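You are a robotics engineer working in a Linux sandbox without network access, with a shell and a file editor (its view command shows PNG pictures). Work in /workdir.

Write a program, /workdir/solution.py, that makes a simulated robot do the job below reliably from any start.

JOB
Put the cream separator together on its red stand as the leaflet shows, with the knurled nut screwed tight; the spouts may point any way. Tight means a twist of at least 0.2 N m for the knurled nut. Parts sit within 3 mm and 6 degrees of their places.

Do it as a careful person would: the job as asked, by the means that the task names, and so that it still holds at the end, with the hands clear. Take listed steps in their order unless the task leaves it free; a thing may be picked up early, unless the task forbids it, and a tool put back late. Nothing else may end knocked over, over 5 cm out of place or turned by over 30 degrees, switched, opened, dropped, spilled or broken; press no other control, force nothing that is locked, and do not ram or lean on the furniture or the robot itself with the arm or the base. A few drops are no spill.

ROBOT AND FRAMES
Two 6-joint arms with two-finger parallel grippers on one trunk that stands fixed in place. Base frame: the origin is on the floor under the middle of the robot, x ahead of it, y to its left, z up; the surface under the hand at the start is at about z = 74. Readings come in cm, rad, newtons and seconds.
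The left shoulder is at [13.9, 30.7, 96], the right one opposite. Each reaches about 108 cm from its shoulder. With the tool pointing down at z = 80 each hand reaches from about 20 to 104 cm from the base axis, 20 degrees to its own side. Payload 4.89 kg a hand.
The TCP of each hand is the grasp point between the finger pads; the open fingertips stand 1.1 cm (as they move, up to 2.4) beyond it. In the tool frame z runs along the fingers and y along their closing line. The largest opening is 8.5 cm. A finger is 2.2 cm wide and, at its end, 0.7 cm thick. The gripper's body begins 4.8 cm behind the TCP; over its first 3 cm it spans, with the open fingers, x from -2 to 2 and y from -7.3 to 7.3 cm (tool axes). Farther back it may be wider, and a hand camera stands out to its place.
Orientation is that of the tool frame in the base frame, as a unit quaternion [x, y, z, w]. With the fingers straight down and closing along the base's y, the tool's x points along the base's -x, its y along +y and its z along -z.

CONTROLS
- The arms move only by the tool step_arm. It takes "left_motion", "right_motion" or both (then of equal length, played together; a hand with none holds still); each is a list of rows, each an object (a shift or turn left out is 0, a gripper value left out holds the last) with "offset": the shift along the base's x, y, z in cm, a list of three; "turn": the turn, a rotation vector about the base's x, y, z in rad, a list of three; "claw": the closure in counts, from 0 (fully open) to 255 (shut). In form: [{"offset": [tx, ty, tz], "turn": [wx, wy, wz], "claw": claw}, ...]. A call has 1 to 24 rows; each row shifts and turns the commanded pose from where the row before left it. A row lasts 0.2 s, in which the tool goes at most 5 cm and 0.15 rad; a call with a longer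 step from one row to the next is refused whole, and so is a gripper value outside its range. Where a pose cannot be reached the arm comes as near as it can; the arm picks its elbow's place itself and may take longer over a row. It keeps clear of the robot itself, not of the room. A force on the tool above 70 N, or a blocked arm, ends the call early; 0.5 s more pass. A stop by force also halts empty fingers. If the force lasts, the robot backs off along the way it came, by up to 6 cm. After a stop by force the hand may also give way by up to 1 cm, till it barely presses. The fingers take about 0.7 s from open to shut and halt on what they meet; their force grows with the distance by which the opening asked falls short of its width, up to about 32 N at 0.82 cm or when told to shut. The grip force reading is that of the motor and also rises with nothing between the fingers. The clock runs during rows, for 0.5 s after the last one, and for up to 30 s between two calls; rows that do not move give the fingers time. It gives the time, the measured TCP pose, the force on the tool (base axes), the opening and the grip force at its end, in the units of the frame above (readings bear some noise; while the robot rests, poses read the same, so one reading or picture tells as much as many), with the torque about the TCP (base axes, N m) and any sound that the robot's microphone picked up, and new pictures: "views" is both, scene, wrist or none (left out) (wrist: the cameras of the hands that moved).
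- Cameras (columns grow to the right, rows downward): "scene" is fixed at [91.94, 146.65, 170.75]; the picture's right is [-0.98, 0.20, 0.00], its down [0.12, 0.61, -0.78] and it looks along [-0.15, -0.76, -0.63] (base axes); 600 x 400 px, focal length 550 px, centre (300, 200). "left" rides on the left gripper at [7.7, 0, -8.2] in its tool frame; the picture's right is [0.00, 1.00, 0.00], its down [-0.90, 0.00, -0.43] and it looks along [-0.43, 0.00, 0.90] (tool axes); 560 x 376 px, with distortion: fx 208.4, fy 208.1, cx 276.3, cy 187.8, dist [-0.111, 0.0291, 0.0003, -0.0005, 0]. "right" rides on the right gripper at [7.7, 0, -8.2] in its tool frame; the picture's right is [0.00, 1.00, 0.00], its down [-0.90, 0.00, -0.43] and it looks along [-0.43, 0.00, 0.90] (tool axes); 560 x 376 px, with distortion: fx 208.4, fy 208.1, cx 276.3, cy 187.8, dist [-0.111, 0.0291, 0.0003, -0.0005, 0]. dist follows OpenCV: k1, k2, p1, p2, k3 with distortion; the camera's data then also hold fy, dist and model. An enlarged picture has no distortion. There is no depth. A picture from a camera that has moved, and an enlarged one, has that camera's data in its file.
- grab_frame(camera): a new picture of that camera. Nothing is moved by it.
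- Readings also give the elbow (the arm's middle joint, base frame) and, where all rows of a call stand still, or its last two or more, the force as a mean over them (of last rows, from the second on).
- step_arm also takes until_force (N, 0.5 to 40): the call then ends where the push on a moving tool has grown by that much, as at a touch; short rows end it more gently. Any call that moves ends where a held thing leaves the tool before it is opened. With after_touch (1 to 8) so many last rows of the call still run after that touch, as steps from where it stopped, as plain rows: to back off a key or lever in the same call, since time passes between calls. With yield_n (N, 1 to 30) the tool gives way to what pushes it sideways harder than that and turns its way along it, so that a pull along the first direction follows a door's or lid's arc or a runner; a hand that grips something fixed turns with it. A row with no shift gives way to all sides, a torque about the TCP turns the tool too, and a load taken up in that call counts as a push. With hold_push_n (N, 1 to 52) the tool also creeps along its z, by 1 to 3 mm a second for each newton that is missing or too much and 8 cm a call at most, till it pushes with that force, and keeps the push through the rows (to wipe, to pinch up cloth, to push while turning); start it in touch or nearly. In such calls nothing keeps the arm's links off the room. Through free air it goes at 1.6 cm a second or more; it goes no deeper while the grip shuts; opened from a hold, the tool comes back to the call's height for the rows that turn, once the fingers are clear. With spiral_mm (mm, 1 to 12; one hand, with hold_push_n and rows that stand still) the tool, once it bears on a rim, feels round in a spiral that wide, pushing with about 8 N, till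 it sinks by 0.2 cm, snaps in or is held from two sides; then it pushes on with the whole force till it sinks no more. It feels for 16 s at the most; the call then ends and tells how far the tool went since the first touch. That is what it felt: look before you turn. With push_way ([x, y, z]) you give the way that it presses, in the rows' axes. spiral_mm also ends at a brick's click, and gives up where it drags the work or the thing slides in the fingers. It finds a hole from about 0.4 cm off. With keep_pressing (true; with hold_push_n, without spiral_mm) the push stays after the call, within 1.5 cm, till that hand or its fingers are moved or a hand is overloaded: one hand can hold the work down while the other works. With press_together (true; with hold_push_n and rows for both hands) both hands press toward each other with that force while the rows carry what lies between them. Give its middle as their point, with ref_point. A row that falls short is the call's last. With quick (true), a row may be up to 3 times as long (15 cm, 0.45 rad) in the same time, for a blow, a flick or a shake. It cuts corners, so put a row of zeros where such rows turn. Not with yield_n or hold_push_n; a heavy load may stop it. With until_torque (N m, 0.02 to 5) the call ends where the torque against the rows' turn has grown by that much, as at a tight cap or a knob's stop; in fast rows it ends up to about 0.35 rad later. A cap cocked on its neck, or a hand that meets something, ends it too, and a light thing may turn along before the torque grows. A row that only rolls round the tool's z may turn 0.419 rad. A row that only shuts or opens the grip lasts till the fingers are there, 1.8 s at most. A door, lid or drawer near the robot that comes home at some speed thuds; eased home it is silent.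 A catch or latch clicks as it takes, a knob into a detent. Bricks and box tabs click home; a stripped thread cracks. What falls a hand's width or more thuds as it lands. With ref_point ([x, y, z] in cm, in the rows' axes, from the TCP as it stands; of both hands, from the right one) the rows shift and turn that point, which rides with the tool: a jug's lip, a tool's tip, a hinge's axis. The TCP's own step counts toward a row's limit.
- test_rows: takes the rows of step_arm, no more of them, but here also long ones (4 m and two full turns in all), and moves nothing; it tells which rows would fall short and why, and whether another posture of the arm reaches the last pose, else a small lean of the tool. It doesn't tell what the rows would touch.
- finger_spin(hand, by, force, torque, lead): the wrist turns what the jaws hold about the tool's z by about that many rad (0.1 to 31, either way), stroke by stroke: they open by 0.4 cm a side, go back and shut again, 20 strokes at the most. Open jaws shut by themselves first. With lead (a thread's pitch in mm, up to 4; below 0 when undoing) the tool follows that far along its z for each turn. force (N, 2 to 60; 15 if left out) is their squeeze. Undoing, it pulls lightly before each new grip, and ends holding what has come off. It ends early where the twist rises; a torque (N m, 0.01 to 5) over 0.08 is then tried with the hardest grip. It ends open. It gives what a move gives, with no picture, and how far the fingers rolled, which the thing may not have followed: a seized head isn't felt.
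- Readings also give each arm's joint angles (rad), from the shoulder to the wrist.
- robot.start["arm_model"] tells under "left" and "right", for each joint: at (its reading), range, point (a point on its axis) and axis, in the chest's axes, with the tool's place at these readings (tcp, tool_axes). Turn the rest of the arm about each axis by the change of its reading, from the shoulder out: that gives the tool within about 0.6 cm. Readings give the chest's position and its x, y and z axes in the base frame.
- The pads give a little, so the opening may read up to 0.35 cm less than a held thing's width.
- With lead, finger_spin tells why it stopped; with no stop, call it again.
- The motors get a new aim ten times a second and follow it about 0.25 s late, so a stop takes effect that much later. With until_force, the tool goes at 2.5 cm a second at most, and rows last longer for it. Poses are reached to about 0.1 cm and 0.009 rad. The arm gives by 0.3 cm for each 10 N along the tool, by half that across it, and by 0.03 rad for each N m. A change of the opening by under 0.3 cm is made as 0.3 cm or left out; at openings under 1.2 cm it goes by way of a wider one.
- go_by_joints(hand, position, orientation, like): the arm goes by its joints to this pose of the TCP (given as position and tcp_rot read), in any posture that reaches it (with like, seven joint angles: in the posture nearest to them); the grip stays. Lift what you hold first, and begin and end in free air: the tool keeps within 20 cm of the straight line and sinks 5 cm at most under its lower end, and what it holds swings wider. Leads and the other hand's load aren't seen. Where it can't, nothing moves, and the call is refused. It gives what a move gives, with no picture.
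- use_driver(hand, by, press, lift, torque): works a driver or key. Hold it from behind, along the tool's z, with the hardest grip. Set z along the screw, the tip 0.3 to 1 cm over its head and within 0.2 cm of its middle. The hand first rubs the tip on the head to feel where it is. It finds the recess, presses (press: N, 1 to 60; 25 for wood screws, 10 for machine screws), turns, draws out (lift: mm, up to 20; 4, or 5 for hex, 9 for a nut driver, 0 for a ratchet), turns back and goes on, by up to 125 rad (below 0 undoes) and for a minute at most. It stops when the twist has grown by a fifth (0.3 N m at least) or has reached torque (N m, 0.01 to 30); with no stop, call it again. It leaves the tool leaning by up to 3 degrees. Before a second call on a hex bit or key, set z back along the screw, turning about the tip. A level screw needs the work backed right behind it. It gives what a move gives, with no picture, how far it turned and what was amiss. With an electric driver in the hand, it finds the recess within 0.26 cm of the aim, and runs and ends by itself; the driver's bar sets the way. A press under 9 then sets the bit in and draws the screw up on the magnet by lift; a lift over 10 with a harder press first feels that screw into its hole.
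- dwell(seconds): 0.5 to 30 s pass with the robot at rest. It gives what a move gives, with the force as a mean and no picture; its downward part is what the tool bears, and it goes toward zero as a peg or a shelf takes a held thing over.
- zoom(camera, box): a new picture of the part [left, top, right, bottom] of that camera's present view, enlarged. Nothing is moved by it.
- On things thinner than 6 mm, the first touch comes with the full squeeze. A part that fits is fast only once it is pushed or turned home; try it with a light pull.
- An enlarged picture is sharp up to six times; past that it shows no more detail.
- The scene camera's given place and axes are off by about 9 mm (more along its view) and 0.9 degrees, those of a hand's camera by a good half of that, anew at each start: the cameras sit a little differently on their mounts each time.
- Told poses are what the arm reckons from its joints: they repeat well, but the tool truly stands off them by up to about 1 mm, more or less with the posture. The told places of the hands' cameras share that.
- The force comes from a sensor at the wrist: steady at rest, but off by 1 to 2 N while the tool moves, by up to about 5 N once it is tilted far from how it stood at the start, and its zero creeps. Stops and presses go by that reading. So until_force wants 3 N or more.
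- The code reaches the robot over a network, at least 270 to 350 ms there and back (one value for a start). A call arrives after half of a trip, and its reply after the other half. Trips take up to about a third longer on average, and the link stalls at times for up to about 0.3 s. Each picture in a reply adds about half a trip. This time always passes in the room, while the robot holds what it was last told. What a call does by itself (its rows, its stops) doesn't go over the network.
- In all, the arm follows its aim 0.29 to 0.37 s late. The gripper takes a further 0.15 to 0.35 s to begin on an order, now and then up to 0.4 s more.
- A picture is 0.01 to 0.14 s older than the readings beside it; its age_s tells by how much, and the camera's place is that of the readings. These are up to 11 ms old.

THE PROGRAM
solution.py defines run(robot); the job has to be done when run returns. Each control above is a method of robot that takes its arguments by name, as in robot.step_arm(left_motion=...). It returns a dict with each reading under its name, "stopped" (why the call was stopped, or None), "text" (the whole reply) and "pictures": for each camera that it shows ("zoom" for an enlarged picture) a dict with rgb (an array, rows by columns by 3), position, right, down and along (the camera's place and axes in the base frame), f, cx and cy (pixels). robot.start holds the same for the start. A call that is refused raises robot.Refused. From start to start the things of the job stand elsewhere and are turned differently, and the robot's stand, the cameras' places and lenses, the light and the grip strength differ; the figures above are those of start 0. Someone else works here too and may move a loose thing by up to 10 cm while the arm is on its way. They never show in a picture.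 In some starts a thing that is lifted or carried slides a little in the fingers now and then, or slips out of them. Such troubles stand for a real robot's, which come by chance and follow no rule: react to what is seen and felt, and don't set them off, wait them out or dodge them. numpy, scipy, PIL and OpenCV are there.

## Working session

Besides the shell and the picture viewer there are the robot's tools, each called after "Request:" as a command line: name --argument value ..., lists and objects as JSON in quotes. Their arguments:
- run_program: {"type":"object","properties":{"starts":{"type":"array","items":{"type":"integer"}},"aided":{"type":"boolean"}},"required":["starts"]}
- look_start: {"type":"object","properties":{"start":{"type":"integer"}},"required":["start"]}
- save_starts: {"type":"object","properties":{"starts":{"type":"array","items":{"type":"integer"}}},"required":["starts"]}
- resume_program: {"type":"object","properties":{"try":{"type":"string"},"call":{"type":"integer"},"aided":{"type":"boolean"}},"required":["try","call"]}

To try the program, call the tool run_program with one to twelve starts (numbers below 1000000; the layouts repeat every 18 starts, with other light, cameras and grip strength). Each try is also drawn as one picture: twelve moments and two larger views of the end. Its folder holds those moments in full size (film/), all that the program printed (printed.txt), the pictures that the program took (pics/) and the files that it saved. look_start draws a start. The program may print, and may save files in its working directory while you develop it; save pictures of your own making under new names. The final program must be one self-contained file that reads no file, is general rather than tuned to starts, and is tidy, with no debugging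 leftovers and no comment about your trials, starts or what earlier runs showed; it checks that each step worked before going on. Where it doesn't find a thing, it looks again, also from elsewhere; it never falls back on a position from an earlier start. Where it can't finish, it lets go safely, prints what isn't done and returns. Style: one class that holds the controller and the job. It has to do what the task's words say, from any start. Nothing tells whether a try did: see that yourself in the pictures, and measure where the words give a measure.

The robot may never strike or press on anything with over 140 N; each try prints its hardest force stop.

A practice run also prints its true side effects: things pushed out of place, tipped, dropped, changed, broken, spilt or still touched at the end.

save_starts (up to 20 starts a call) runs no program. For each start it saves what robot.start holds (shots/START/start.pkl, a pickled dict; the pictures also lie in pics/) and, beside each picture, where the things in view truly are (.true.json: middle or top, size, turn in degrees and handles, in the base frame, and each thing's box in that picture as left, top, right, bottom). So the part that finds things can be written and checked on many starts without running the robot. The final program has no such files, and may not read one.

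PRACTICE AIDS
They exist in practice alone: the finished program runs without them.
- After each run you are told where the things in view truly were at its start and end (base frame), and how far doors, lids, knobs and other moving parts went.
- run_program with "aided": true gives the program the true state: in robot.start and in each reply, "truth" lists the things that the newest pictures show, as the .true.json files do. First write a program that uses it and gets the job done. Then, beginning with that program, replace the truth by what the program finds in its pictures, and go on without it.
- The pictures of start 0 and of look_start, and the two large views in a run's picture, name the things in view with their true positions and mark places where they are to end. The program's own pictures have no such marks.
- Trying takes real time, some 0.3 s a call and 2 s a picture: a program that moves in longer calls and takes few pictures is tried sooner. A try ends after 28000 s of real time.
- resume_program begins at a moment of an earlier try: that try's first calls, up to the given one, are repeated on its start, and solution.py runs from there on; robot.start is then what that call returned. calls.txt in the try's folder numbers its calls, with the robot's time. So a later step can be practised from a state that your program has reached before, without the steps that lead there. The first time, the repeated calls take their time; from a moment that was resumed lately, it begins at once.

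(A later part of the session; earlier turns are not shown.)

View /workdir/tmp/m0.png

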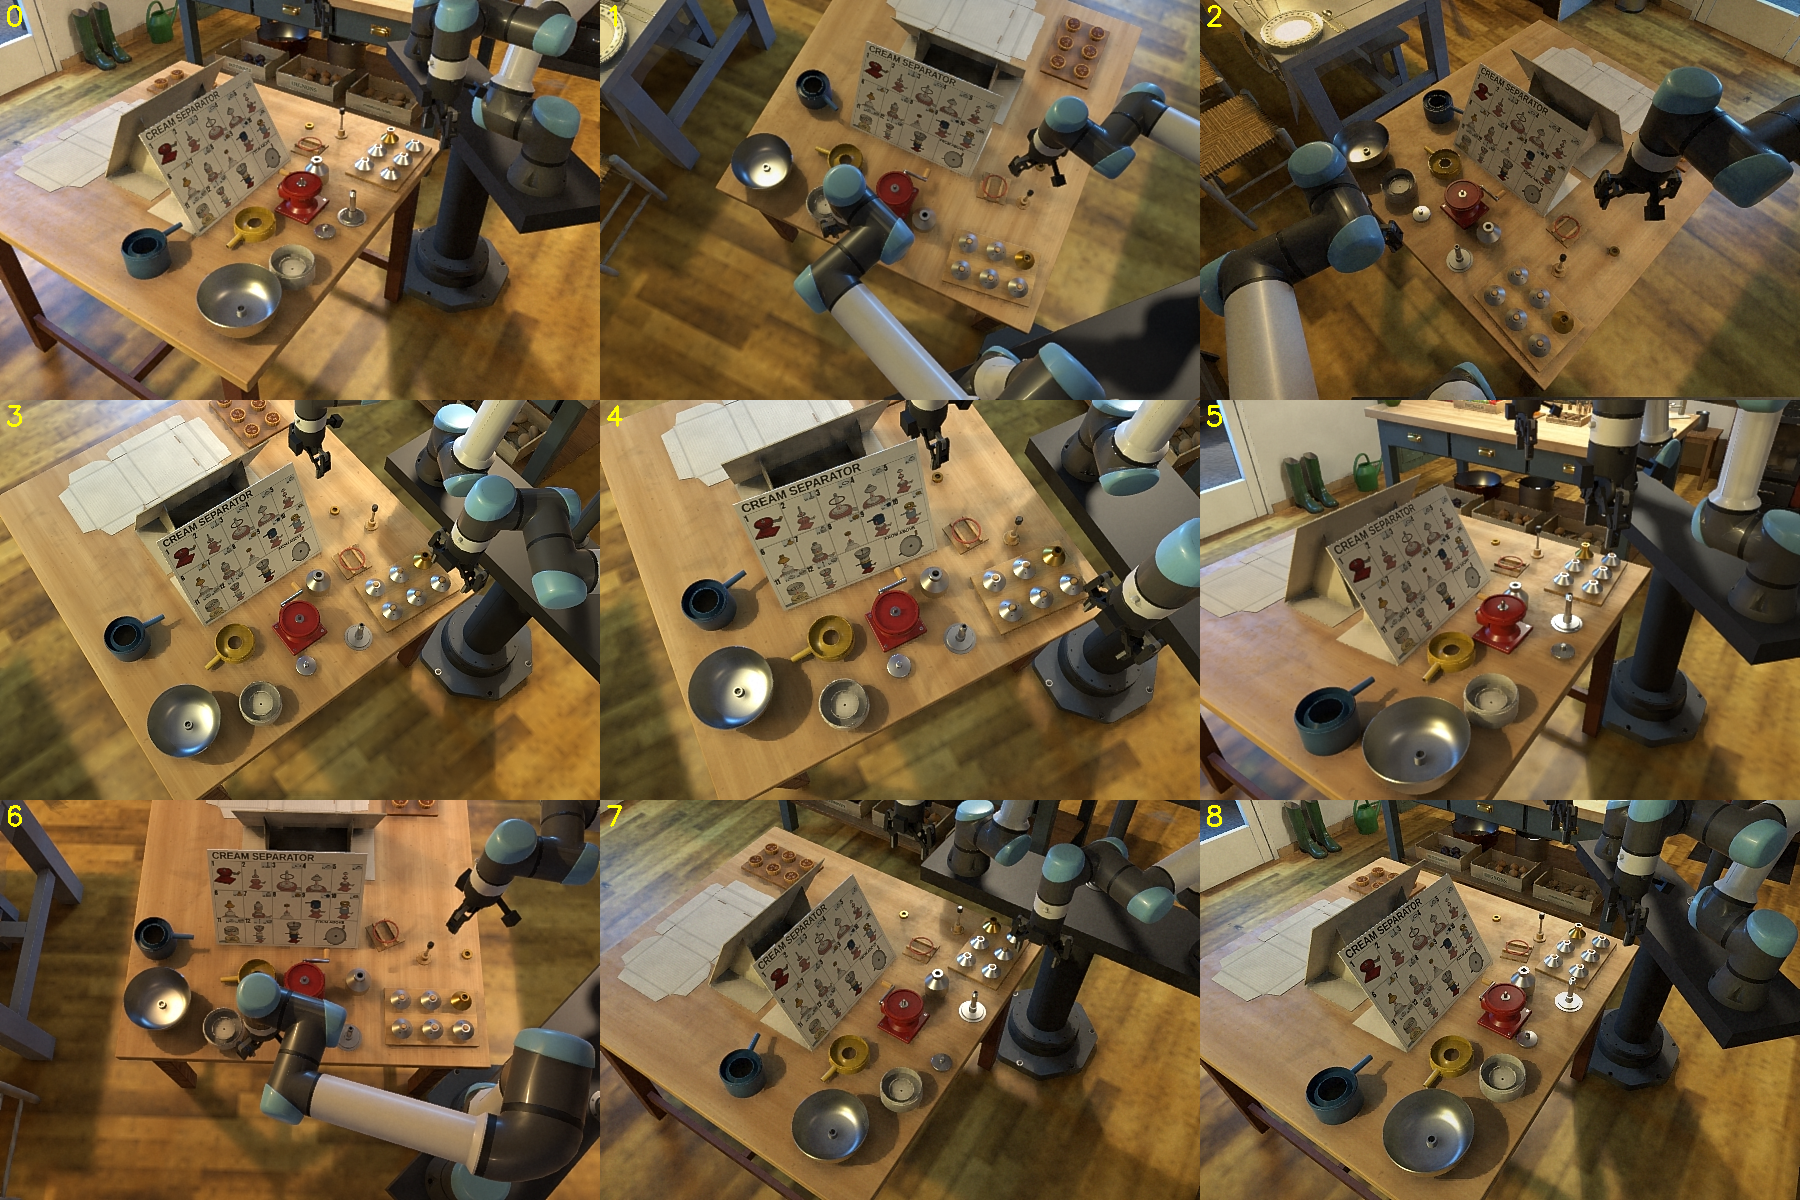

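View /workdir/tmp/m1.png

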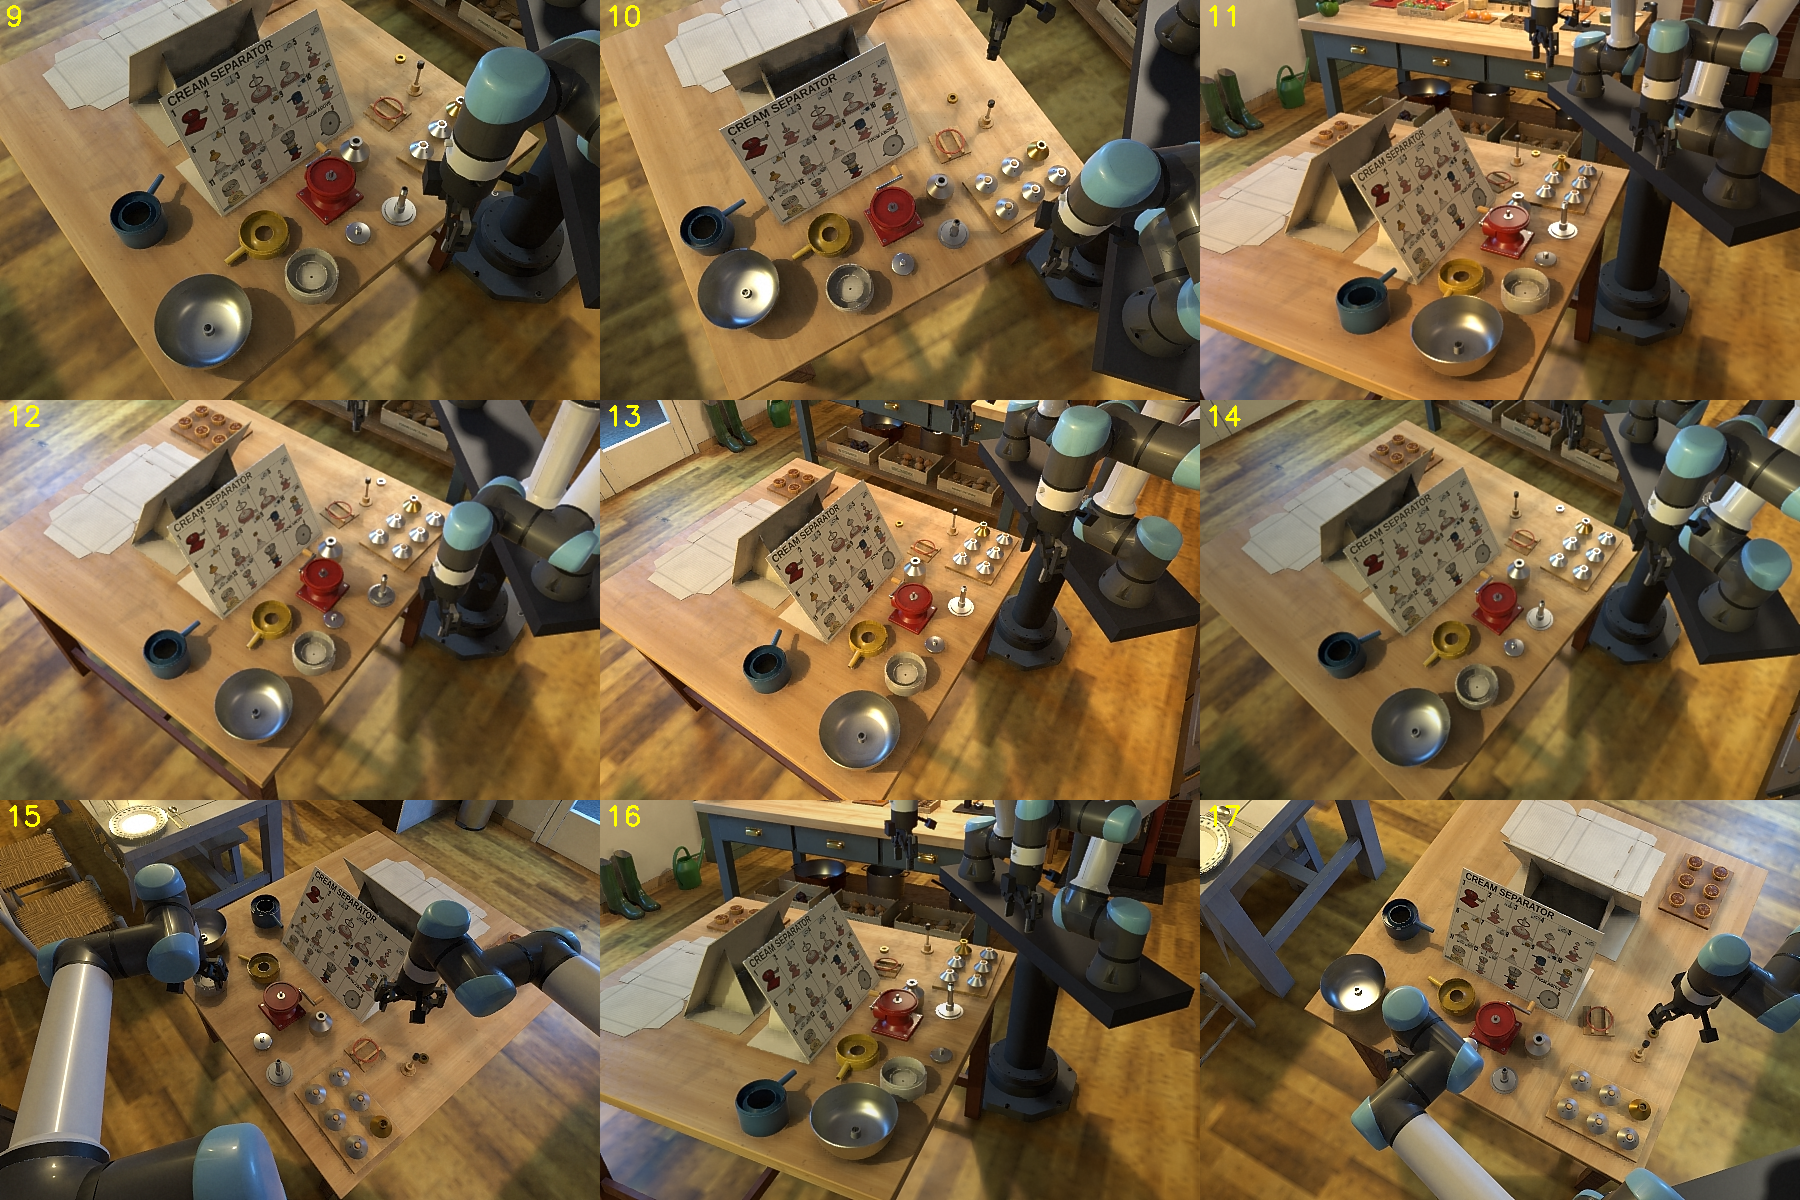

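```bash
cd /workdir; cat > solution.py <<'EOF'
import numpy as np, cv2
def run(robot):
    boxes={'leaf':[120,30,345,215],'l1':[130,60,240,140],'l2':[230,35,340,135],'l3':[140,120,250,215],'l4':[230,95,340,190],
      'stand':[250,165,360,265],'discs':[360,130,500,240],'ring':[330,60,440,160],'spout':[70,160,170,240],'cream':[180,200,280,270],'tank':[75,240,185,340],'chamber':[200,240,330,340],'bottom':[280,200,390,285]}
    for k,b in boxes.items():
        r=robot.zoom(camera='scene',box=b)
        p=r['pictures']['zoom']
        print(k,p['rgb'].shape,{a:v for a,v in p.items() if a!='rgb'}, r['text'][:200])
        cv2.imwrite(f'z_{k}.png',p['rgb'][:,:,::-1])
EOF
```

```text
(no output)
```

Request:
run_program --starts '[4]' --aided true

```text
start 4: the program ran to its end; ended at 7 s after 13 calls; force stops 0; side effects: none; picture: runs/003_start4/film.png
truly, at the start (base frame, cm): bowl bottom middle [60.5, -15.5, 78.6], turned -156.0 degrees; rubber ring middle [44.8, -39.7, 76.1], turned -177.0 degrees; skimming disc middle [46.6, -15.5, 77.5], turned 176.0 degrees; skimming disc middle [38.1, -14.9, 77.5], turned 176.0 degrees; skimming disc middle [29.6, -14.4, 77.5], turned 176.0 degrees; skimming disc middle [46.1, -23.9, 77.5], turned 176.0 degrees; skimming disc middle [37.6, -23.4, 77.5], turned 176.0 degrees; necked disc middle [29.1, -22.9, 78.2], turned 176.0 degrees; bowl hood middle [59.3, -30.7, 77.6], turned -178.0 degrees; skim milk spout middle [108.0, -50.8, 77.5], turned -162.0 degrees; cream spout middle [90.5, -29.3, 75.6], turned 4.0 degrees; float chamber middle [91.9, -13.5, 76.3], turned 170.0 degrees; float middle [76.7, -16.0, 75.4], turned 169.0 degrees; milk tank middle [112.1, -27.1, 77.9], turned 179.0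 degrees; tap plug middle [34.8, -33.0, 79.5], turned -155.0 degrees; knurled nut middle [42.8, -58.6, 74.6], turned -176.0 degrees
truly, at the end (base frame, cm): bowl bottom middle [60.5, -15.5, 78.6], turned -156.0 degrees; rubber ring middle [44.8, -39.7, 76.1], turned -177.0 degrees; skimming disc middle [46.6, -15.5, 77.5], turned 176.0 degrees; skimming disc middle [38.1, -14.9, 77.5], turned 176.0 degrees; skimming disc middle [29.6, -14.4, 77.5], turned 176.0 degrees; skimming disc middle [46.1, -23.9, 77.5], turned 176.0 degrees; skimming disc middle [37.6, -23.4, 77.5], turned 176.0 degrees; necked disc middle [29.1, -22.9, 78.2], turned 176.0 degrees; bowl hood middle [59.3, -30.7, 77.6], turned -178.0 degrees; skim milk spout middle [108.0, -50.8, 77.5], turned -162.0 degrees; cream spout middle [90.5, -29.3, 75.6], turned 4.0 degrees; float chamber middle [91.9, -13.5, 76.3], turned 170.0 degrees; float middle [76.7, -16.0, 75.4], turned 169.0 degrees; milk tank middle [112.1, -27.1, 77.9], turned 179.0 degrees; tap plug middle [34.8, -33.0, 79.5], turned -155.0 degrees; knurled nut middle [42.8, -58.6, 74.6], turned -176.0 degrees
.4, 'cx': 363.2, 'cy': 442.1, 'age_s': 0.076} 4.21 times; it has an f, cx and cy of its own
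stand (400, 600, 3) {'position': array([ 89.11,   9.98, 187.68]), 'right': array([-0.8909,  0.4542,  0.    ]), 'down': array([ 0.4227,  0.8291, -0.3658]), 'along': array([-0.1662, -0.3259, -0.9307]), 'f': 1965.9, 'cx': 280.0, 'cy': 140.0, 'age_s': 0.078} 4.00 times; it has an f, cx and cy of its own
discs (400, 600, 3) {'position': array([ 89.11,   9.98, 187.68]), 'right': array([-0.8909,  0.4542,  0.    ]), 'down': array([ 0.4227,  0.8291, -0.3658]), 'along': array([-0.1662, -0.3259, -0.9307]), 'f': 1787.2, 'cx': -172.7, 'cy': 254.5, 'age_s': 0.081} 3.64 times; it has an f, cx and cy of its own
ring (400, 600, 3) {'position': array([ 89.11,   9.98, 187.68]), 'right': array([-0.8909,  0.4542,  0.    ]), 'down': array([ 0.4227,  0.8291, -0.3658]), 'along': array([-0.1662, -0.3259, -0.9307]), 'f': 1965.9, 'cx': -40.0, 'cy': 560.0, 'age_s': 0.103} 4.00 times; it has an f, cx and cy of its own
spout (400, 600, 3) {'position': array([ 89.11,   9.98, 187.68]), 'right': array([-0.8909,  0.4542,  0.    ]), 'down': array([ 0.4227,  0.8291, -0.3658]), 'along': array([-0.1662, -0.3259, -0.9307]), 'f': 2457.4, 'cx': 1200.0, 'cy': 200.0, 'age_s': 0.075} 5.00 times; it has an f, cx and cy of its own
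cream (400, 600, 3) {'position': array([ 89.11,   9.98, 187.68]), 'right': array([-0.8909,  0.4542,  0.    ]), 'down': array([ 0.4227,  0.8291, -0.3658]), 'along': array([-0.1662, -0.3259, -0.9307]), 'f': 2808.5, 'cx': 700.0, 'cy': 0.0, 'age_s': 0.087} 5.71 times; it has an f, cx and cy of its own
tank (400, 600, 3) {'position': array([ 89.11,   9.98, 187.68]), 'right': array([-0.8909,  0.4542,  0.    ]), 'down': array([ 0.4227,  0.8291, -0.3658]), 'along': array([-0.1662, -0.3259, -0.9307]), 'f': 1965.9, 'cx': 980.0, 'cy': -160.0, 'age_s': 0.106} 4.00 times; it has an f, cx and cy of its own
chamber (400, 600, 3) {'position': array([ 89.11,   9.98, 187.68]), 'right': array([-0.8909,  0.4542,  0.    ]), 'down': array([ 0.4227,  0.8291, -0.3658]), 'along': array([-0.1662, -0.3259, -0.9307]), 'f': 1965.9, 'cx': 440.0, 'cy': -160.0, 'age_s': 0.078} 4.00 times; it has an f, cx and cy of its own
bottom (400, 600, 3) {'position': array([ 89.11,   9.98, 187.68]), 'right': array([-0.8909,  0.4542,  0.    ]), 'down': array([ 0.4227,  0.8291, -0.3658]), 'along': array([-0.1662, -0.3259, -0.9307]), 'f': 2312.9, 'cx': 135.3, 'cy': 0.0, 'age_s': 0.09} 4.71 times; it has an f, cx and cy of its own
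```

```bash
cd /workdir; ls runs/003_start4 runs/003_start4/pics; cat > montage.py <<'EOF'
import sys, cv2, numpy as np
def montage(files,out,cols=2,scale=1.0,label=True):
    ims=[]
    for f in files:
        im=cv2.imread(f) if isinstance(f,str) else f
        if scale!=1: im=cv2.resize(im,None,fx=scale,fy=scale,interpolation=cv2.INTER_AREA if scale<1 else cv2.INTER_CUBIC)
        if label and isinstance(f,str): cv2.putText(im,f.split('/')[-1][:-4],(3,14),0,0.45,(0,255,255),1)
        ims.append(im)
    H=max(i.shape[0] for i in ims);W=max(i.shape[1] for i in ims)
    R=-(-len(ims)//cols)
    M=np.zeros((R*H,cols*W,3),np.uint8)
    for k,i in enumerate(ims): M[k//cols*H:k//cols*H+i.shape[0],k%cols*W:k%cols*W+i.shape[1]]=i
    cv2.imwrite(out,M)
if __name__=='__main__':
    montage(sys.argv[4:],sys.argv[1],int(sys.argv[2]),float(sys.argv[3]))
EOF
cd runs/003_start4; python3 ../../montage.py ../../tmp/a.png 2 1.4 z_l1.png z_l2.png z_l3.png z_l4.png;  python3 ../../montage.py ../../tmp/b.png 3 1 z_stand.png z_discs.png z_ring.png z_spout.png z_cream.png z_tank.png z_chamber.png z_bottom.png z_leaf.png
```

```text
runs/003_start4:
calls.txt
film
film.png
pics
printed.txt
solution.py
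z_bottom.png
z_chamber.png
z_cream.png
z_discs.png
z_l1.png
z_l2.png
z_l3.png
z_l4.png
z_leaf.png
z_ring.png
z_spout.png
z_stand.png
z_tank.png

runs/003_start4/pics:
000_left.json
000_left.png
000_right.json
000_right.png
000_scene.json
000_scene.png
001_zoom.json
001_zoom.png
002_zoom.json
002_zoom.png
003_zoom.json
003_zoom.png
004_zoom.json
004_zoom.png
005_zoom.json
005_zoom.png
006_zoom.json
006_zoom.png
007_zoom.json
007_zoom.png
008_zoom.json
008_zoom.png
009_zoom.json
009_zoom.png
010_zoom.json
010_zoom.png
012_zoom.json
012_zoom.png
013_zoom.json
013_zoom.png
014_zoom.json
014_zoom.png
```

View /workdir/tmp/a.png

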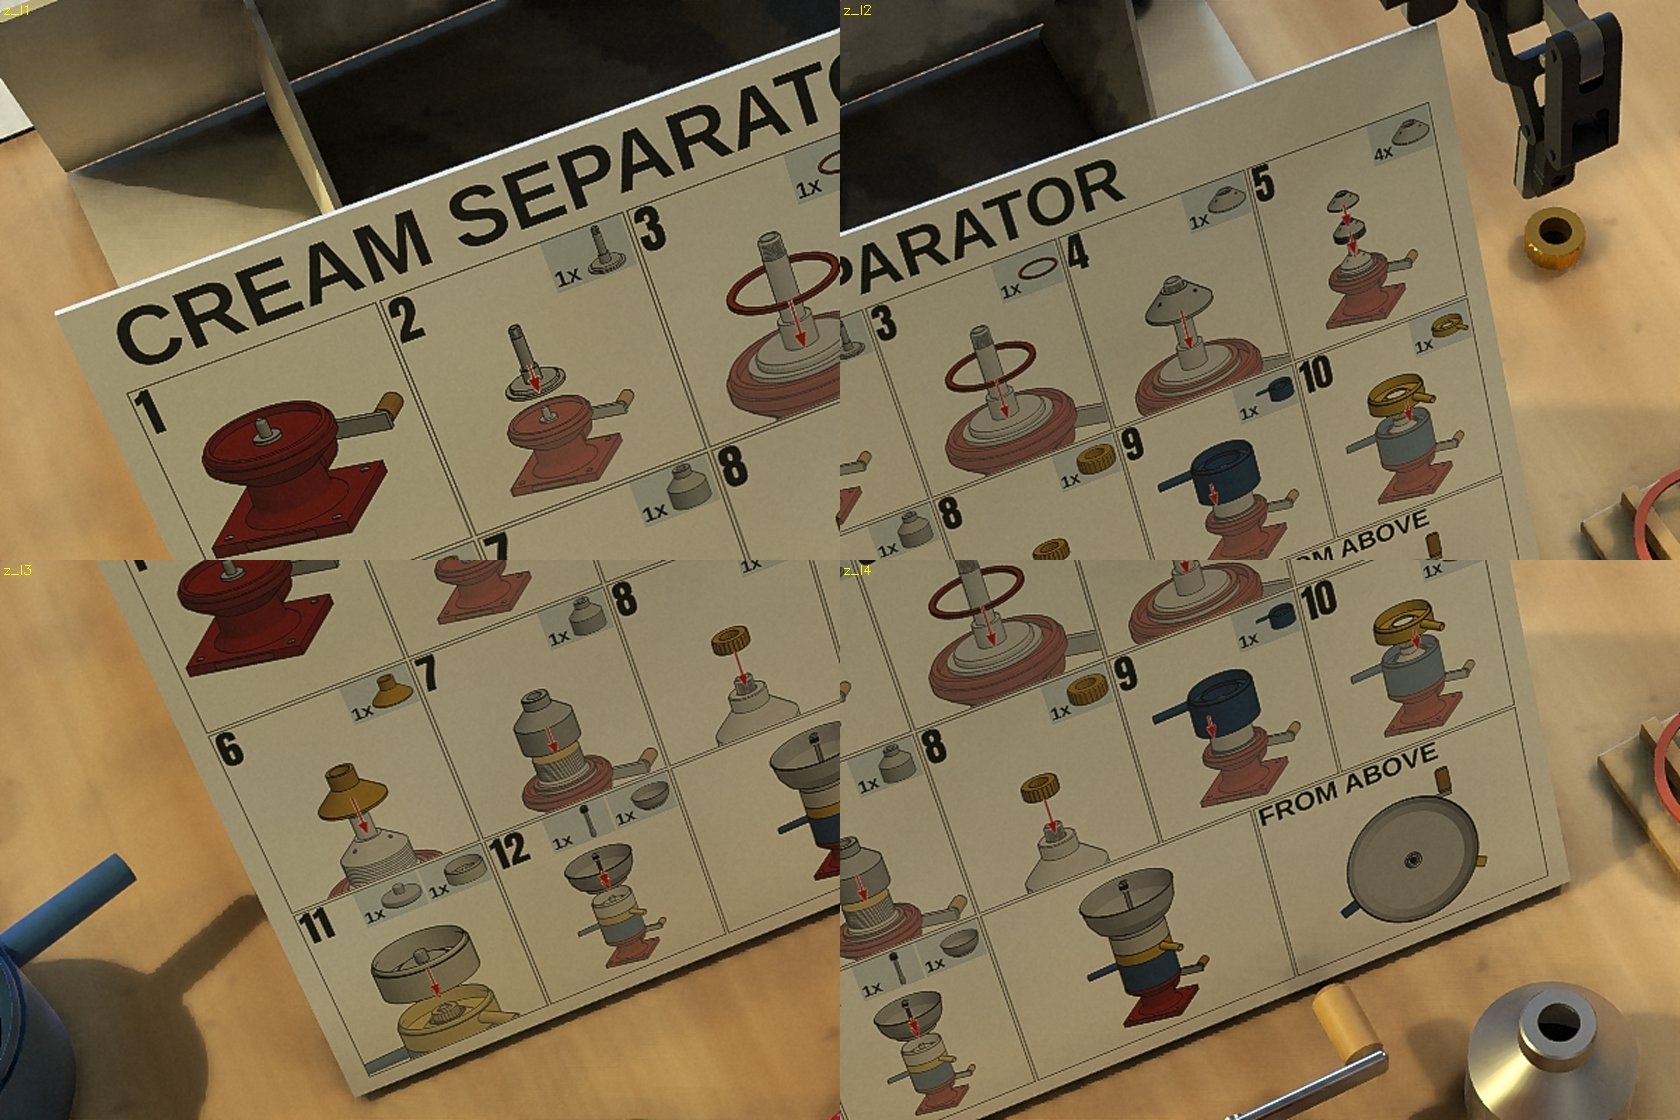

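View /workdir/tmp/b.png

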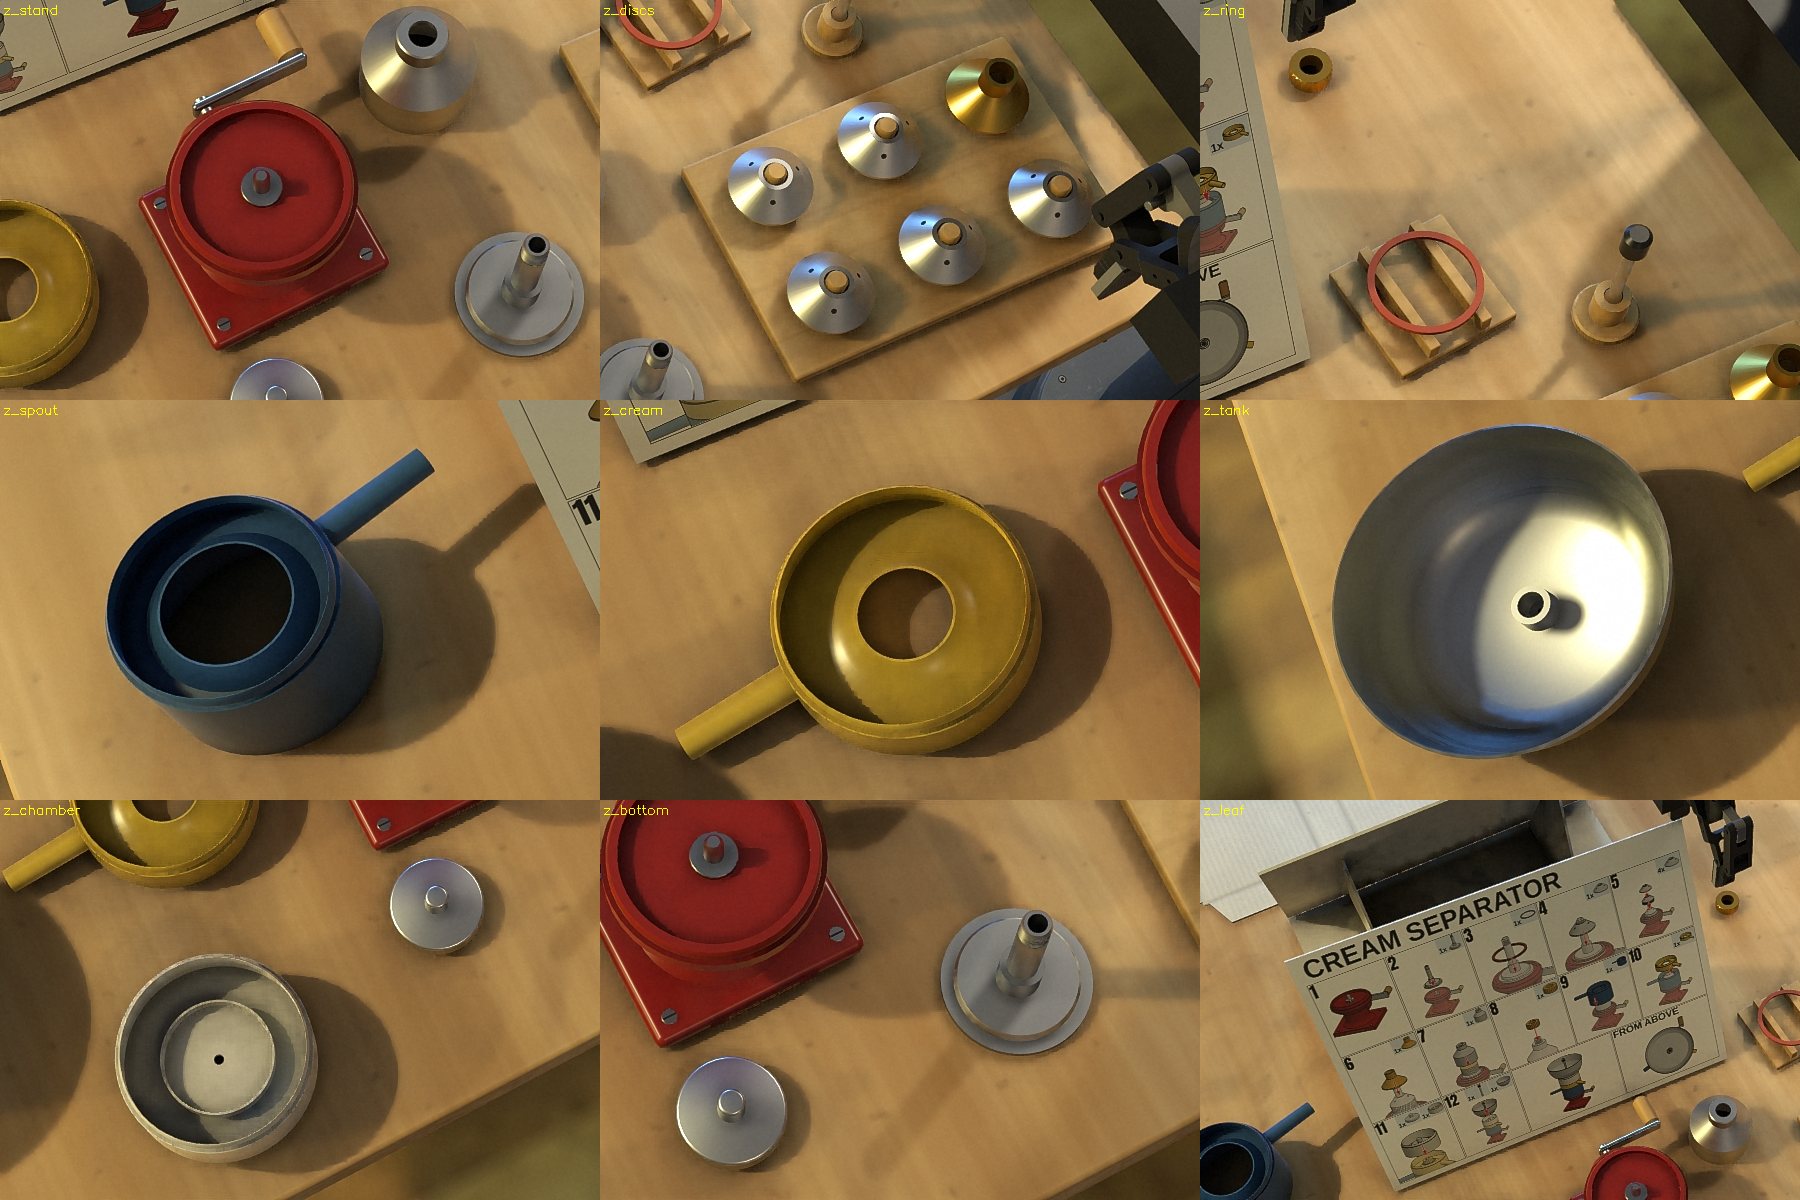

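```bash
cd /workdir
cat > devlib.py <<'EOF'
import numpy as np, cv2, pickle, time
from scipy.spatial.transform import Rotation as Rot
DOWN=np.diag([-1.,1,-1])
CAMP=np.array([7.7,0,-8.2]); CAMR=np.array([[0,1,0],[-0.9026,0,-0.4305],[-0.4305,0,0.9026]]).T
def Rz(a): return Rot.from_rotvec([0,0,a]).as_matrix()
def Ry(a): return Rot.from_rotvec([0,a,0]).as_matrix()
def Rx(a): return Rot.from_rotvec([a,0,0]).as_matrix()
def ori(yaw,tilt=0): return Rz(yaw)@Ry(-tilt)@DOWN   # tilt>0: fingers point along yaw direction, camera underneath
class Dev:
    def __init__(s,robot):
        s.r=robot; s.st=robot.start; s.log=[]; s.truth=robot.start.get('truth')
    def call(s,name,**k):
        r=getattr(s.r,name)(**k)
        if 'left_position' in r: s.st=r
        return r
    def pose(s,h): return np.array(s.st[h+'_position'],float),Rot.from_quat(s.st[h+'_tcp_rot']).as_matrix()
    def move(s,h,p,R=None,step=4.5,claw=None,**k):
        p0,R0=s.pose(h)
        R=R0 if R is None else R
        d=np.array(p)-p0; w=Rot.from_matrix(R@R0.T).as_rotvec()
        n=int(max(1,np.ceil(np.linalg.norm(d)/step),np.ceil(np.linalg.norm(w)/0.14)))
        rows=[{'offset':(d/n).tolist(),'turn':(w/n).tolist()} for _ in range(n)]
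        if claw is not None: rows[0]['claw']=claw
        for i in range(0,n,24):
            r=s.call('step_arm',**{h+'_motion':rows[i:i+24]},**k)
            if r['stopped']: print('STOP',r['stopped']); break
        p1,R1=s.pose(h)
        print('move',h,np.round(p,2),'err',np.round(p1-p,2),np.round(Rot.from_matrix(R1@R.T).as_rotvec(),4),'F',r[h+'_wrist_force'],'t',r['time_s'])
        return r
    def claw(s,h,c,n=5):
        r=s.call('step_arm',**{h+'_motion':[{'claw':int(c)}]+[{}]*(n-1)})
        print('claw',c,'gap',r[h+'_finger_gap'],'f',r[h+'_grip_force'],r[h+'_wrist_force'],r['stopped'])
        return r
    def zoom(s,h,X,rad,name):
        p,R=s.pose(h); c=p+R@CAMP; q=(R@CAMR).T@(np.array(X)-c)
        x,y=q[:2]/q[2]; r2=x*x+y*y; k=1-0.111*r2+0.0291*r2*r2
        u,v=276.3+208.4*x*k,187.8+208.1*y*k; hh=max(31.4,208*rad/q[2]*k); w=hh*560/376
        box=[int(round(t)) for t in (max(0,u-w),max(0,v-hh),min(560,u+w),min(376,v+hh))]
        try: r=s.call('zoom',camera=h,box=box)
        except s.r.Refused as e: print('refused',name,box,e); return
        return s.keep(name,r['pictures']['zoom'],h)
    def frame(s,h,name):
        r=s.call('grab_frame',camera=h); return s.keep(name,r['pictures'][h],h)
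    def keep(s,name,pic,h):
        cv2.imwrite(name+'.png',pic['rgb'][:,:,::-1])
        s.log.append(dict(name=name,pic=pic,hand=h,st={k:v for k,v in s.st.items() if k not in('pictures',)}))
        return pic
    def look(s,h,X,dist,yaw,tilt=0,off=0):
        """camera at dist from X, X at off rad above the optical axis"""
        R=ori(yaw,tilt); ray=(R@CAMR)@np.array([0,-np.sin(off),np.cos(off)])
        return s.move(h,np.array(X)-ray*dist-R@CAMP,R)
    def dump(s): pickle.dump(s.log,open('log.pkl','wb'))
    def thing(s,name):
        T=s.truth if isinstance(s.truth,list) else s.truth['things']
        return [t for t in T if t['name']==name]
EOF
cat > e1.py <<'EOF'
def run(robot):
    d=Dev(robot); h='left'
    print(type(d.truth), str(d.truth)[:300])
    S=np.array([68.5,32,82.])
    r=d.move(h,[55,40,112],ori(0)); print(r['text'])
    i=0
    for yaw,tilt,dist,off in [(0,0,26,0),(-1.3,0,26,0.0),(1.3,0,26,0),(1.3,0,40,0.44),(0,0,22,0.44),(0,0,40,0.),(0,0.5,36,0),(-0.8,0.5,36,0)]:
        d.look(h,S,dist,yaw,tilt,off)
        d.frame(h,f'f{i}'); d.zoom(h,S,7.5,f'stand{i}')
        if i in (6,7): d.zoom(h,[57.4,40.1,78.6],6,f'bottom{i}')
        i+=1
    d.move(h,[55,40,112],ori(0))
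    P={'bottom':([57.4,40.1,78.6],6),'disc':([42.2,26.6,77.5],3.5),'neck':([36.3,8.6,78.2],3.5),'hood':([62.9,21.2,77.6],5.5),'ring':([61.5,5.4,76.1],5.5),'plug':([49.9,0.2,79.5],6),'nut':([59,-7.2,74.6],2),
       'float':([66,44.8,75.4],3.5),'chamber':([77,56.8,76.3],7),'cream':([83.7,38.8,75.6],8),'tank':([90.5,67.5,77.9],10),'skim':([111.1,46,77.5],9)}
    for k,(X,rad) in P.items():
        yaw=np.arctan2(X[1]-42,X[0]-6)
        for j,(tilt,dist,off) in enumerate([(0,30,0.25),(0.5,36,0)]):
            if k=='skim' and j==0: tilt,off=0.2,0
            if k in('disc','neck') and j==1: yaw=-1.4; dist=30
            d.look(h,X,dist,yaw,tilt,off); d.zoom(h,X,rad,f'{k}_{j}')
        p,R=d.pose(h); d.move(h,[p[0],p[1],106],ori(yaw))
    d.dump()
EOF
cat devlib.py e1.py > solution.py
```

```text
(no output)
```

Request:
run_program --starts '[0]' --aided true

```text
start 0: the program ran to its end; ended at 126 s after 88 calls; force stops 0; side effects: none; picture: runs/004_start0/film.png
truly, at the start (base frame, cm): bowl bottom middle [57.4, 40.1, 78.6], turned -145.0 degrees; rubber ring middle [61.5, 5.4, 76.1], turned -134.0 degrees; skimming disc middle [42.2, 26.6, 77.5], turned -135.0 degrees; skimming disc middle [36.2, 20.6, 77.5], turned -135.0 degrees; skimming disc middle [30.2, 14.5, 77.5], turned -135.0 degrees; skimming disc middle [48.2, 20.7, 77.5], turned -135.0 degrees; skimming disc middle [42.2, 14.6, 77.5], turned -135.0 degrees; necked disc middle [36.3, 8.6, 78.2], turned -135.0 degrees; bowl hood middle [62.9, 21.2, 77.6], turned -120.0 degrees; skim milk spout middle [108.9, 44.1, 77.5], turned -140.0 degrees; cream spout middle [85.5, 40.4, 75.6], turned 42.0 degrees; float chamber middle [77.0, 56.8, 76.3], turned -142.0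 degrees; float middle [66.0, 44.8, 75.4], turned -146.0 degrees; milk tank middle [90.5, 67.5, 77.9], turned -135.0 degrees; tap plug middle [49.9, 0.2, 79.5], turned -109.0 degrees; knurled nut middle [59.0, -7.2, 74.6], turned -169.0 degrees
truly, at the end (base frame, cm): bowl bottom middle [57.4, 40.1, 78.6], turned -145.0 degrees; rubber ring middle [61.5, 5.4, 76.1], turned -134.0 degrees; skimming disc middle [42.2, 26.6, 77.5], turned -135.0 degrees; skimming disc middle [36.2, 20.6, 77.5], turned -135.0 degrees; skimming disc middle [30.2, 14.5, 77.5], turned -135.0 degrees; skimming disc middle [48.2, 20.7, 77.5], turned -135.0 degrees; skimming disc middle [42.2, 14.6, 77.5], turned -135.0 degrees; necked disc middle [36.3, 8.6, 78.2], turned -135.0 degrees; bowl hood middle [62.9, 21.2, 77.6], turned -120.0 degrees; skim milk spout middle [108.9, 44.1, 77.5], turned -140.0 degrees; cream spout middle [85.5, 40.4, 75.6], turned 42.0 degrees; float chamber middle [77.0, 56.8, 76.3], turned -142.0 degrees; float middle [66.0, 44.8, 75.4], turned -146.0 degrees; milk tank middle [90.5, 67.5, 77.9], turned -135.0 degrees; tap plug middle [49.9, 0.2, 79.5], turned -109.0 degrees; knurled nut middle [59.0, -7.2, 74.6], turned -169.0 degrees
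 F [-0.3, 0.4, -0.4] t 66.7
move left [46.06 15.58 93.68] err [ 0.12  0.   -0.06] [-0.002   0.0071  0.0001] F [0.6, 0.1, 0.1] t 70.1
move left [ 46.18  15.58 106.  ] err [-0.06  0.04  0.03] [-0.0011 -0.0038 -0.0011] F [0.3, 0.6, -0.1] t 72.4
move left [ 51.27  -1.1  100.73] err [-0.82  2.28  0.75] [-0.0238 -0.0379  0.0281] F [-11.1, 7.0, 1.9] t 74.3
move left [36.51 12.95 97.08] err [ 0.06  0.01 -0.06] [ 0.0235  0.0356 -0.0112] F [0.7, -0.1, 0.4] t 76.8
move left [ 36.57  12.96 106.  ] err [0.01 0.04 0.06] [ 0.0056 -0.0022  0.001 ] F [-0.1, 0.3, 0.1] t 79.0
move left [60.38 -8.48 95.83] err [-10.25   9.28   4.37] [ 0.0026  0.0011 -0.0035] F [-0.1, 0.3, -0.4] t 81.1
move left [45.45  5.38 92.18] err [-0.02 -0.01  0.01] [-0.0031 -0.0007 -0.0029] F [0.7, 0.5, 0.5] t 83.4
move left [ 45.43   5.37 106.  ] err [ 0.02 -0.01  0.04] [ 0.003  -0.0033 -0.0009] F [0.5, 0.6, 0.0] t 85.7
move left [67.88 44.89 96.63] err [-0.05 -0.03 -0.1 ] [0.0019 0.006  0.0014] F [0.2, 0.0, 0.1] t 89.6
move left [47.53 43.94 92.98] err [-0.02 -0.04  0.06] [-0.0011 -0.0055 -0.0015] F [0.6, -0.1, -0.4] t 92.1
move left [ 47.51  43.9  106.  ] err [ 0.11  0.11 -0.11] [-0.0021  0.004   0.0014] F [-0.3, -0.1, 0.2] t 95.2
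move left [78.85 57.18 97.53] err [-0.07 -0.02  0.11] [ 0.0022 -0.0018  0.0028] F [-0.3, 0.5, 0.4] t 97.7
move left [58.9  53.03 93.88] err [-0.07 -0.06 -0.02] [ 0.0018 -0.0039 -0.0004] F [0.6, 0.3, -0.6] t 100.2
move left [ 58.83  52.97 106.  ] err [-0.01  0.05  0.  ] [-0.0062  0.0014 -0.0012] F [0.4, 0.3, -0.2] t 102.5
move left [85.58 38.72 96.83] err [ 0.1  -0.12 -0.03] [0.0001 0.004  0.0012] F [-0.3, 0.2, 0.4] t 105.0
move left [65.23 39.56 93.18] err [-0.05  0.11  0.13] [ 0.0015 -0.0094  0.0024] F [0.8, -0.3, -0.6] t 107.4
move left [ 65.18  39.67 106.  ] err [-0.01 -0.02 -0.09] [ 0.0001  0.006  -0.0028] F [0.2, 0.0, 0.1] t 109.7
move left [92.31 68.04 99.13] err [-1.73 -1.85  0.45] [ 0.0026 -0.0037 -0.0243] F [0.1, -0.1, 0.1] t 112.6
move left [72.8  62.16 95.48] err [-0.09 -0.04 -0.02] [-0.0008 -0.0048  0.0048] F [0.7, -0.1, -0.3] t 115.5
move left [ 72.71  62.12 106.  ] err [ 0.01 -0.03 -0.05] [ 0.002   0.0003 -0.0042] F [0.1, 0.3, -0.6] t 117.9
move left [102.24  45.66  94.97] err [-2.38  1.35  0.87] [-0.0043  0.0155  0.0219] F [0.1, 0.5, 0.4] t 120.7
move left [92.62 45.3  95.08] err [-0.    0.04  0.04] [-0.0011 -0.0011 -0.0012] F [0.8, 0.0, -0.2] t 122.9
move left [ 92.62  45.34 106.  ] err [-0.1  -0.06 -0.69] [ 0.0007 -0.038   0.002 ] F [0.0, 0.4, 0.4] t 125.4
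```

```bash
cd /workdir; head -52 runs/004_start0/printed.txt | cut -c1-220; cd runs/004_start0; python3 ../../montage.py ../../tmp/a.png 3 1 f0.png stand0.png stand3.png f4.png stand4.png stand6.png stand7.png bottom7.png bottom_1.png
```

```text
<class 'list'> [{'name': 'bowl bottom', 'centre': [57.4, 40.1, 78.6], 'size': [7.8, 7.8, 9.3], 'yaw': -145.0, 'tilt': 0, 'foot_top_z': [74.0, 83.3]}, {'name': 'rubber ring', 'centre': [61.5, 5.4, 76.1], 'size': [7.6, 7.6
move left [ 55  40 112] err [ 0.02 -0.05  0.01] [0.004 0.002 0.   ] F [0.0, -0.1, -0.4] t 1.6
time_s: 1.6
left_position: [55.02, 39.95, 112.01]
left_tcp_rot: [0.0, 1.0, 0.002, -0.001]
left_wrist_force: [0.0, -0.1, -0.4]
left_torque: [0.01, 0.0, -0.01]
left_finger_gap: 8.52
left_grip_force: 0.0
left_joint angles: [-0.234, -0.044, 0.0, 1.672, 1.627, 1.574, -0.232]
left_elbow: [4.31, 40.9, 138.49]
right_position: [55.83, -4.86, 108.88]
right_tcp_rot: [0.0, 1.0, 0.0, 0.0]
right_wrist_force: [-0.1, 0.0, 0.3]
right_torque: [-0.02, -0.02, 0.02]
right_finger_gap: 8.52
right_grip_force: 0.0
right_joint angles: [0.424, 0.279, 0.0, 1.389, 1.669, 1.571, 0.424]
right_elbow: [16.41, -36.6, 136.89]
left joints allow a turn about the tool's z of: [2.793, -3.142]
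chest position: [-0.0, 0.02, 96.01]
chest axes: [[1.0, -0.0001, 0.0], [0.0001, 1.0, 0.0], [0.0, 0.0, 1.0]]
move left [65.01 32.   97.27] err [-0.04  0.03 -0.07] [0.002 0.004 0.   ] F [-0.4, -0.2, 0.1] t 3.5
move left [67.57 35.37 97.27] err [0.05 0.   0.04] [-0.0068  0.0076 -0.0054] F [-0.2, -0.6, -0.2] t 7.5
move left [67.57 28.63 97.27] err [0.07 0.05 0.06] [0.0016 0.0012 0.0042] F [-0.1, 0.3, 0.4] t 13.4
move left [ 70.51  39.23 113.8 ] err [-0.08  0.03  0.02] [-0.0012  0.0016  0.0042] F [0.1, -0.5, -0.1] t 16.5
move left [76.09 32.   95.8 ] err [ 0.05 -0.08 -0.05] [ 0.004  0.    -0.004] F [-0.2, 0.3, 0.5] t 20.7
move left [ 58.98  32.   109.9 ] err [0.05 0.06 0.05] [ 0.002 -0.006  0.   ] F [0.4, 0.0, -0.4] t 23.7
move left [50.01 32.   99.58] err [-0.02 -0.04  0.07] [-0.0097  0.0028 -0.0025] F [0.7, -0.1, -0.6] t 26.5
move left [55.62 45.26 99.58] err [-0.01 -0.01  0.02] [ 0.0053 -0.0001  0.0001] F [0.1, 0.0, 0.7] t 30.3
move left [ 55  40 112] err [-0.08  0.04 -0.08] [ 0.006 -0.002  0.   ] F [0.2, 0.6, -0.1] t 34.3
move left [59.28 40.03 99.83] err [ 0.03 -0.05 -0.03] [-0.008   0.0021 -0.001 ] F [-0.4, -0.1, 0.1] t 36.2
move left [38.92 40.78 96.18] err [-0.02  0.08 -0.03] [ 0.004  -0.0036  0.0049] F [0.3, 0.1, -0.8] t 38.7
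move left [ 38.9   40.86 106.  ] err [-0.01 -0.06  0.03] [-0.002  0.002 -0.001] F [0.6, 0.0, -0.2] t 40.9
move left [43.94 25.86 98.73] err [-0.02 -0.03  0.05] [0.0028 0.0035 0.0015] F [-0.2, 0.7, 0.3] t 42.7
move left [39.88 40.03 91.57] err [0.08 0.   0.  ] [-0.0061 -0.0045  0.0027] F [0.0, 0.3, 0.6] t 45.8
move left [ 39.96  40.03 106.  ] err [-0.01  0.    0.08] [0.0069 0.002  0.0005] F [0.2, 0.1, 0.1] t 48.1
move left [37.57  7.2  99.43] err [-0.04  0.02 -0.05] [-0.0037  0.0016 -0.002 ] F [0.1, 0.4, -0.1] t 50.8
move left [33.98 22.03 92.27] err [ 0.09  0.04 -0.01] [-0.0015 -0.0058  0.0016] F [0.5, 0.3, 0.3] t 53.7
move left [ 34.07  22.07 106.  ] err [-0.09  0.01  0.03] [-0.0015  0.0013 -0.0023] F [-0.3, -0.2, 0.2] t 55.9
move left [64.67 20.55 98.83] err [ 0.1   0.03 -0.14] [-0.0032  0.0046  0.0067] F [-0.2, 0.2, -0.2] t 58.5
move left [45.53 27.55 95.18] err [-0.07 -0.01  0.1 ] [-0.0008 -0.0007 -0.0044] F [0.8, 0.0, 0.4] t 61.2
move left [ 45.46  27.54 106.  ] err [-0.06  0.02  0.02] [ 0.0043  0.0013 -0.0012] F [0.1, 0.1, 0.1] t 63.5
move left [63.07  4.36 97.33] err [ 0.01 -0.01  0.06] [-0.0017 -0.0057  0.0008] F [-0.3, 0.4, -0.4] t 66.7
move left [46.06 15.58 93.68] err [ 0.12  0.   -0.06] [-0.002   0.0071  0.0001] F [0.6, 0.1, 0.1] t 70.1
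move left [ 46.18  15.58 106.  ] err [-0.06  0.04  0.03] [-0.0011 -0.0038 -0.0011] F [0.3, 0.6, -0.1] t 72.4
move left [ 51.27  -1.1  100.73] err [-0.82  2.28  0.75] [-0.0238 -0.0379  0.0281] F [-11.1, 7.0, 1.9] t 74.3
move left [36.51 12.95 97.08] err [ 0.06  0.01 -0.06] [ 0.0235  0.0356 -0.0112] F [0.7, -0.1, 0.4] t 76.8
move left [ 36.57  12.96 106.  ] err [0.01 0.04 0.06] [ 0.0056 -0.0022  0.001 ] F [-0.1, 0.3, 0.1] t 79.0
move left [60.38 -8.48 95.83] err [-10.25   9.28   4.37] [ 0.0026  0.0011 -0.0035] F [-0.1, 0.3, -0.4] t 81.1
move left [45.45  5.38 92.18] err [-0.02 -0.01  0.01] [-0.0031 -0.0007 -0.0029] F [0.7, 0.5, 0.5] t 83.4
move left [ 45.43   5.37 106.  ] err [ 0.02 -0.01  0.04] [ 0.003  -0.0033 -0.0009] F [0.5, 0.6, 0.0] t 85.7
```

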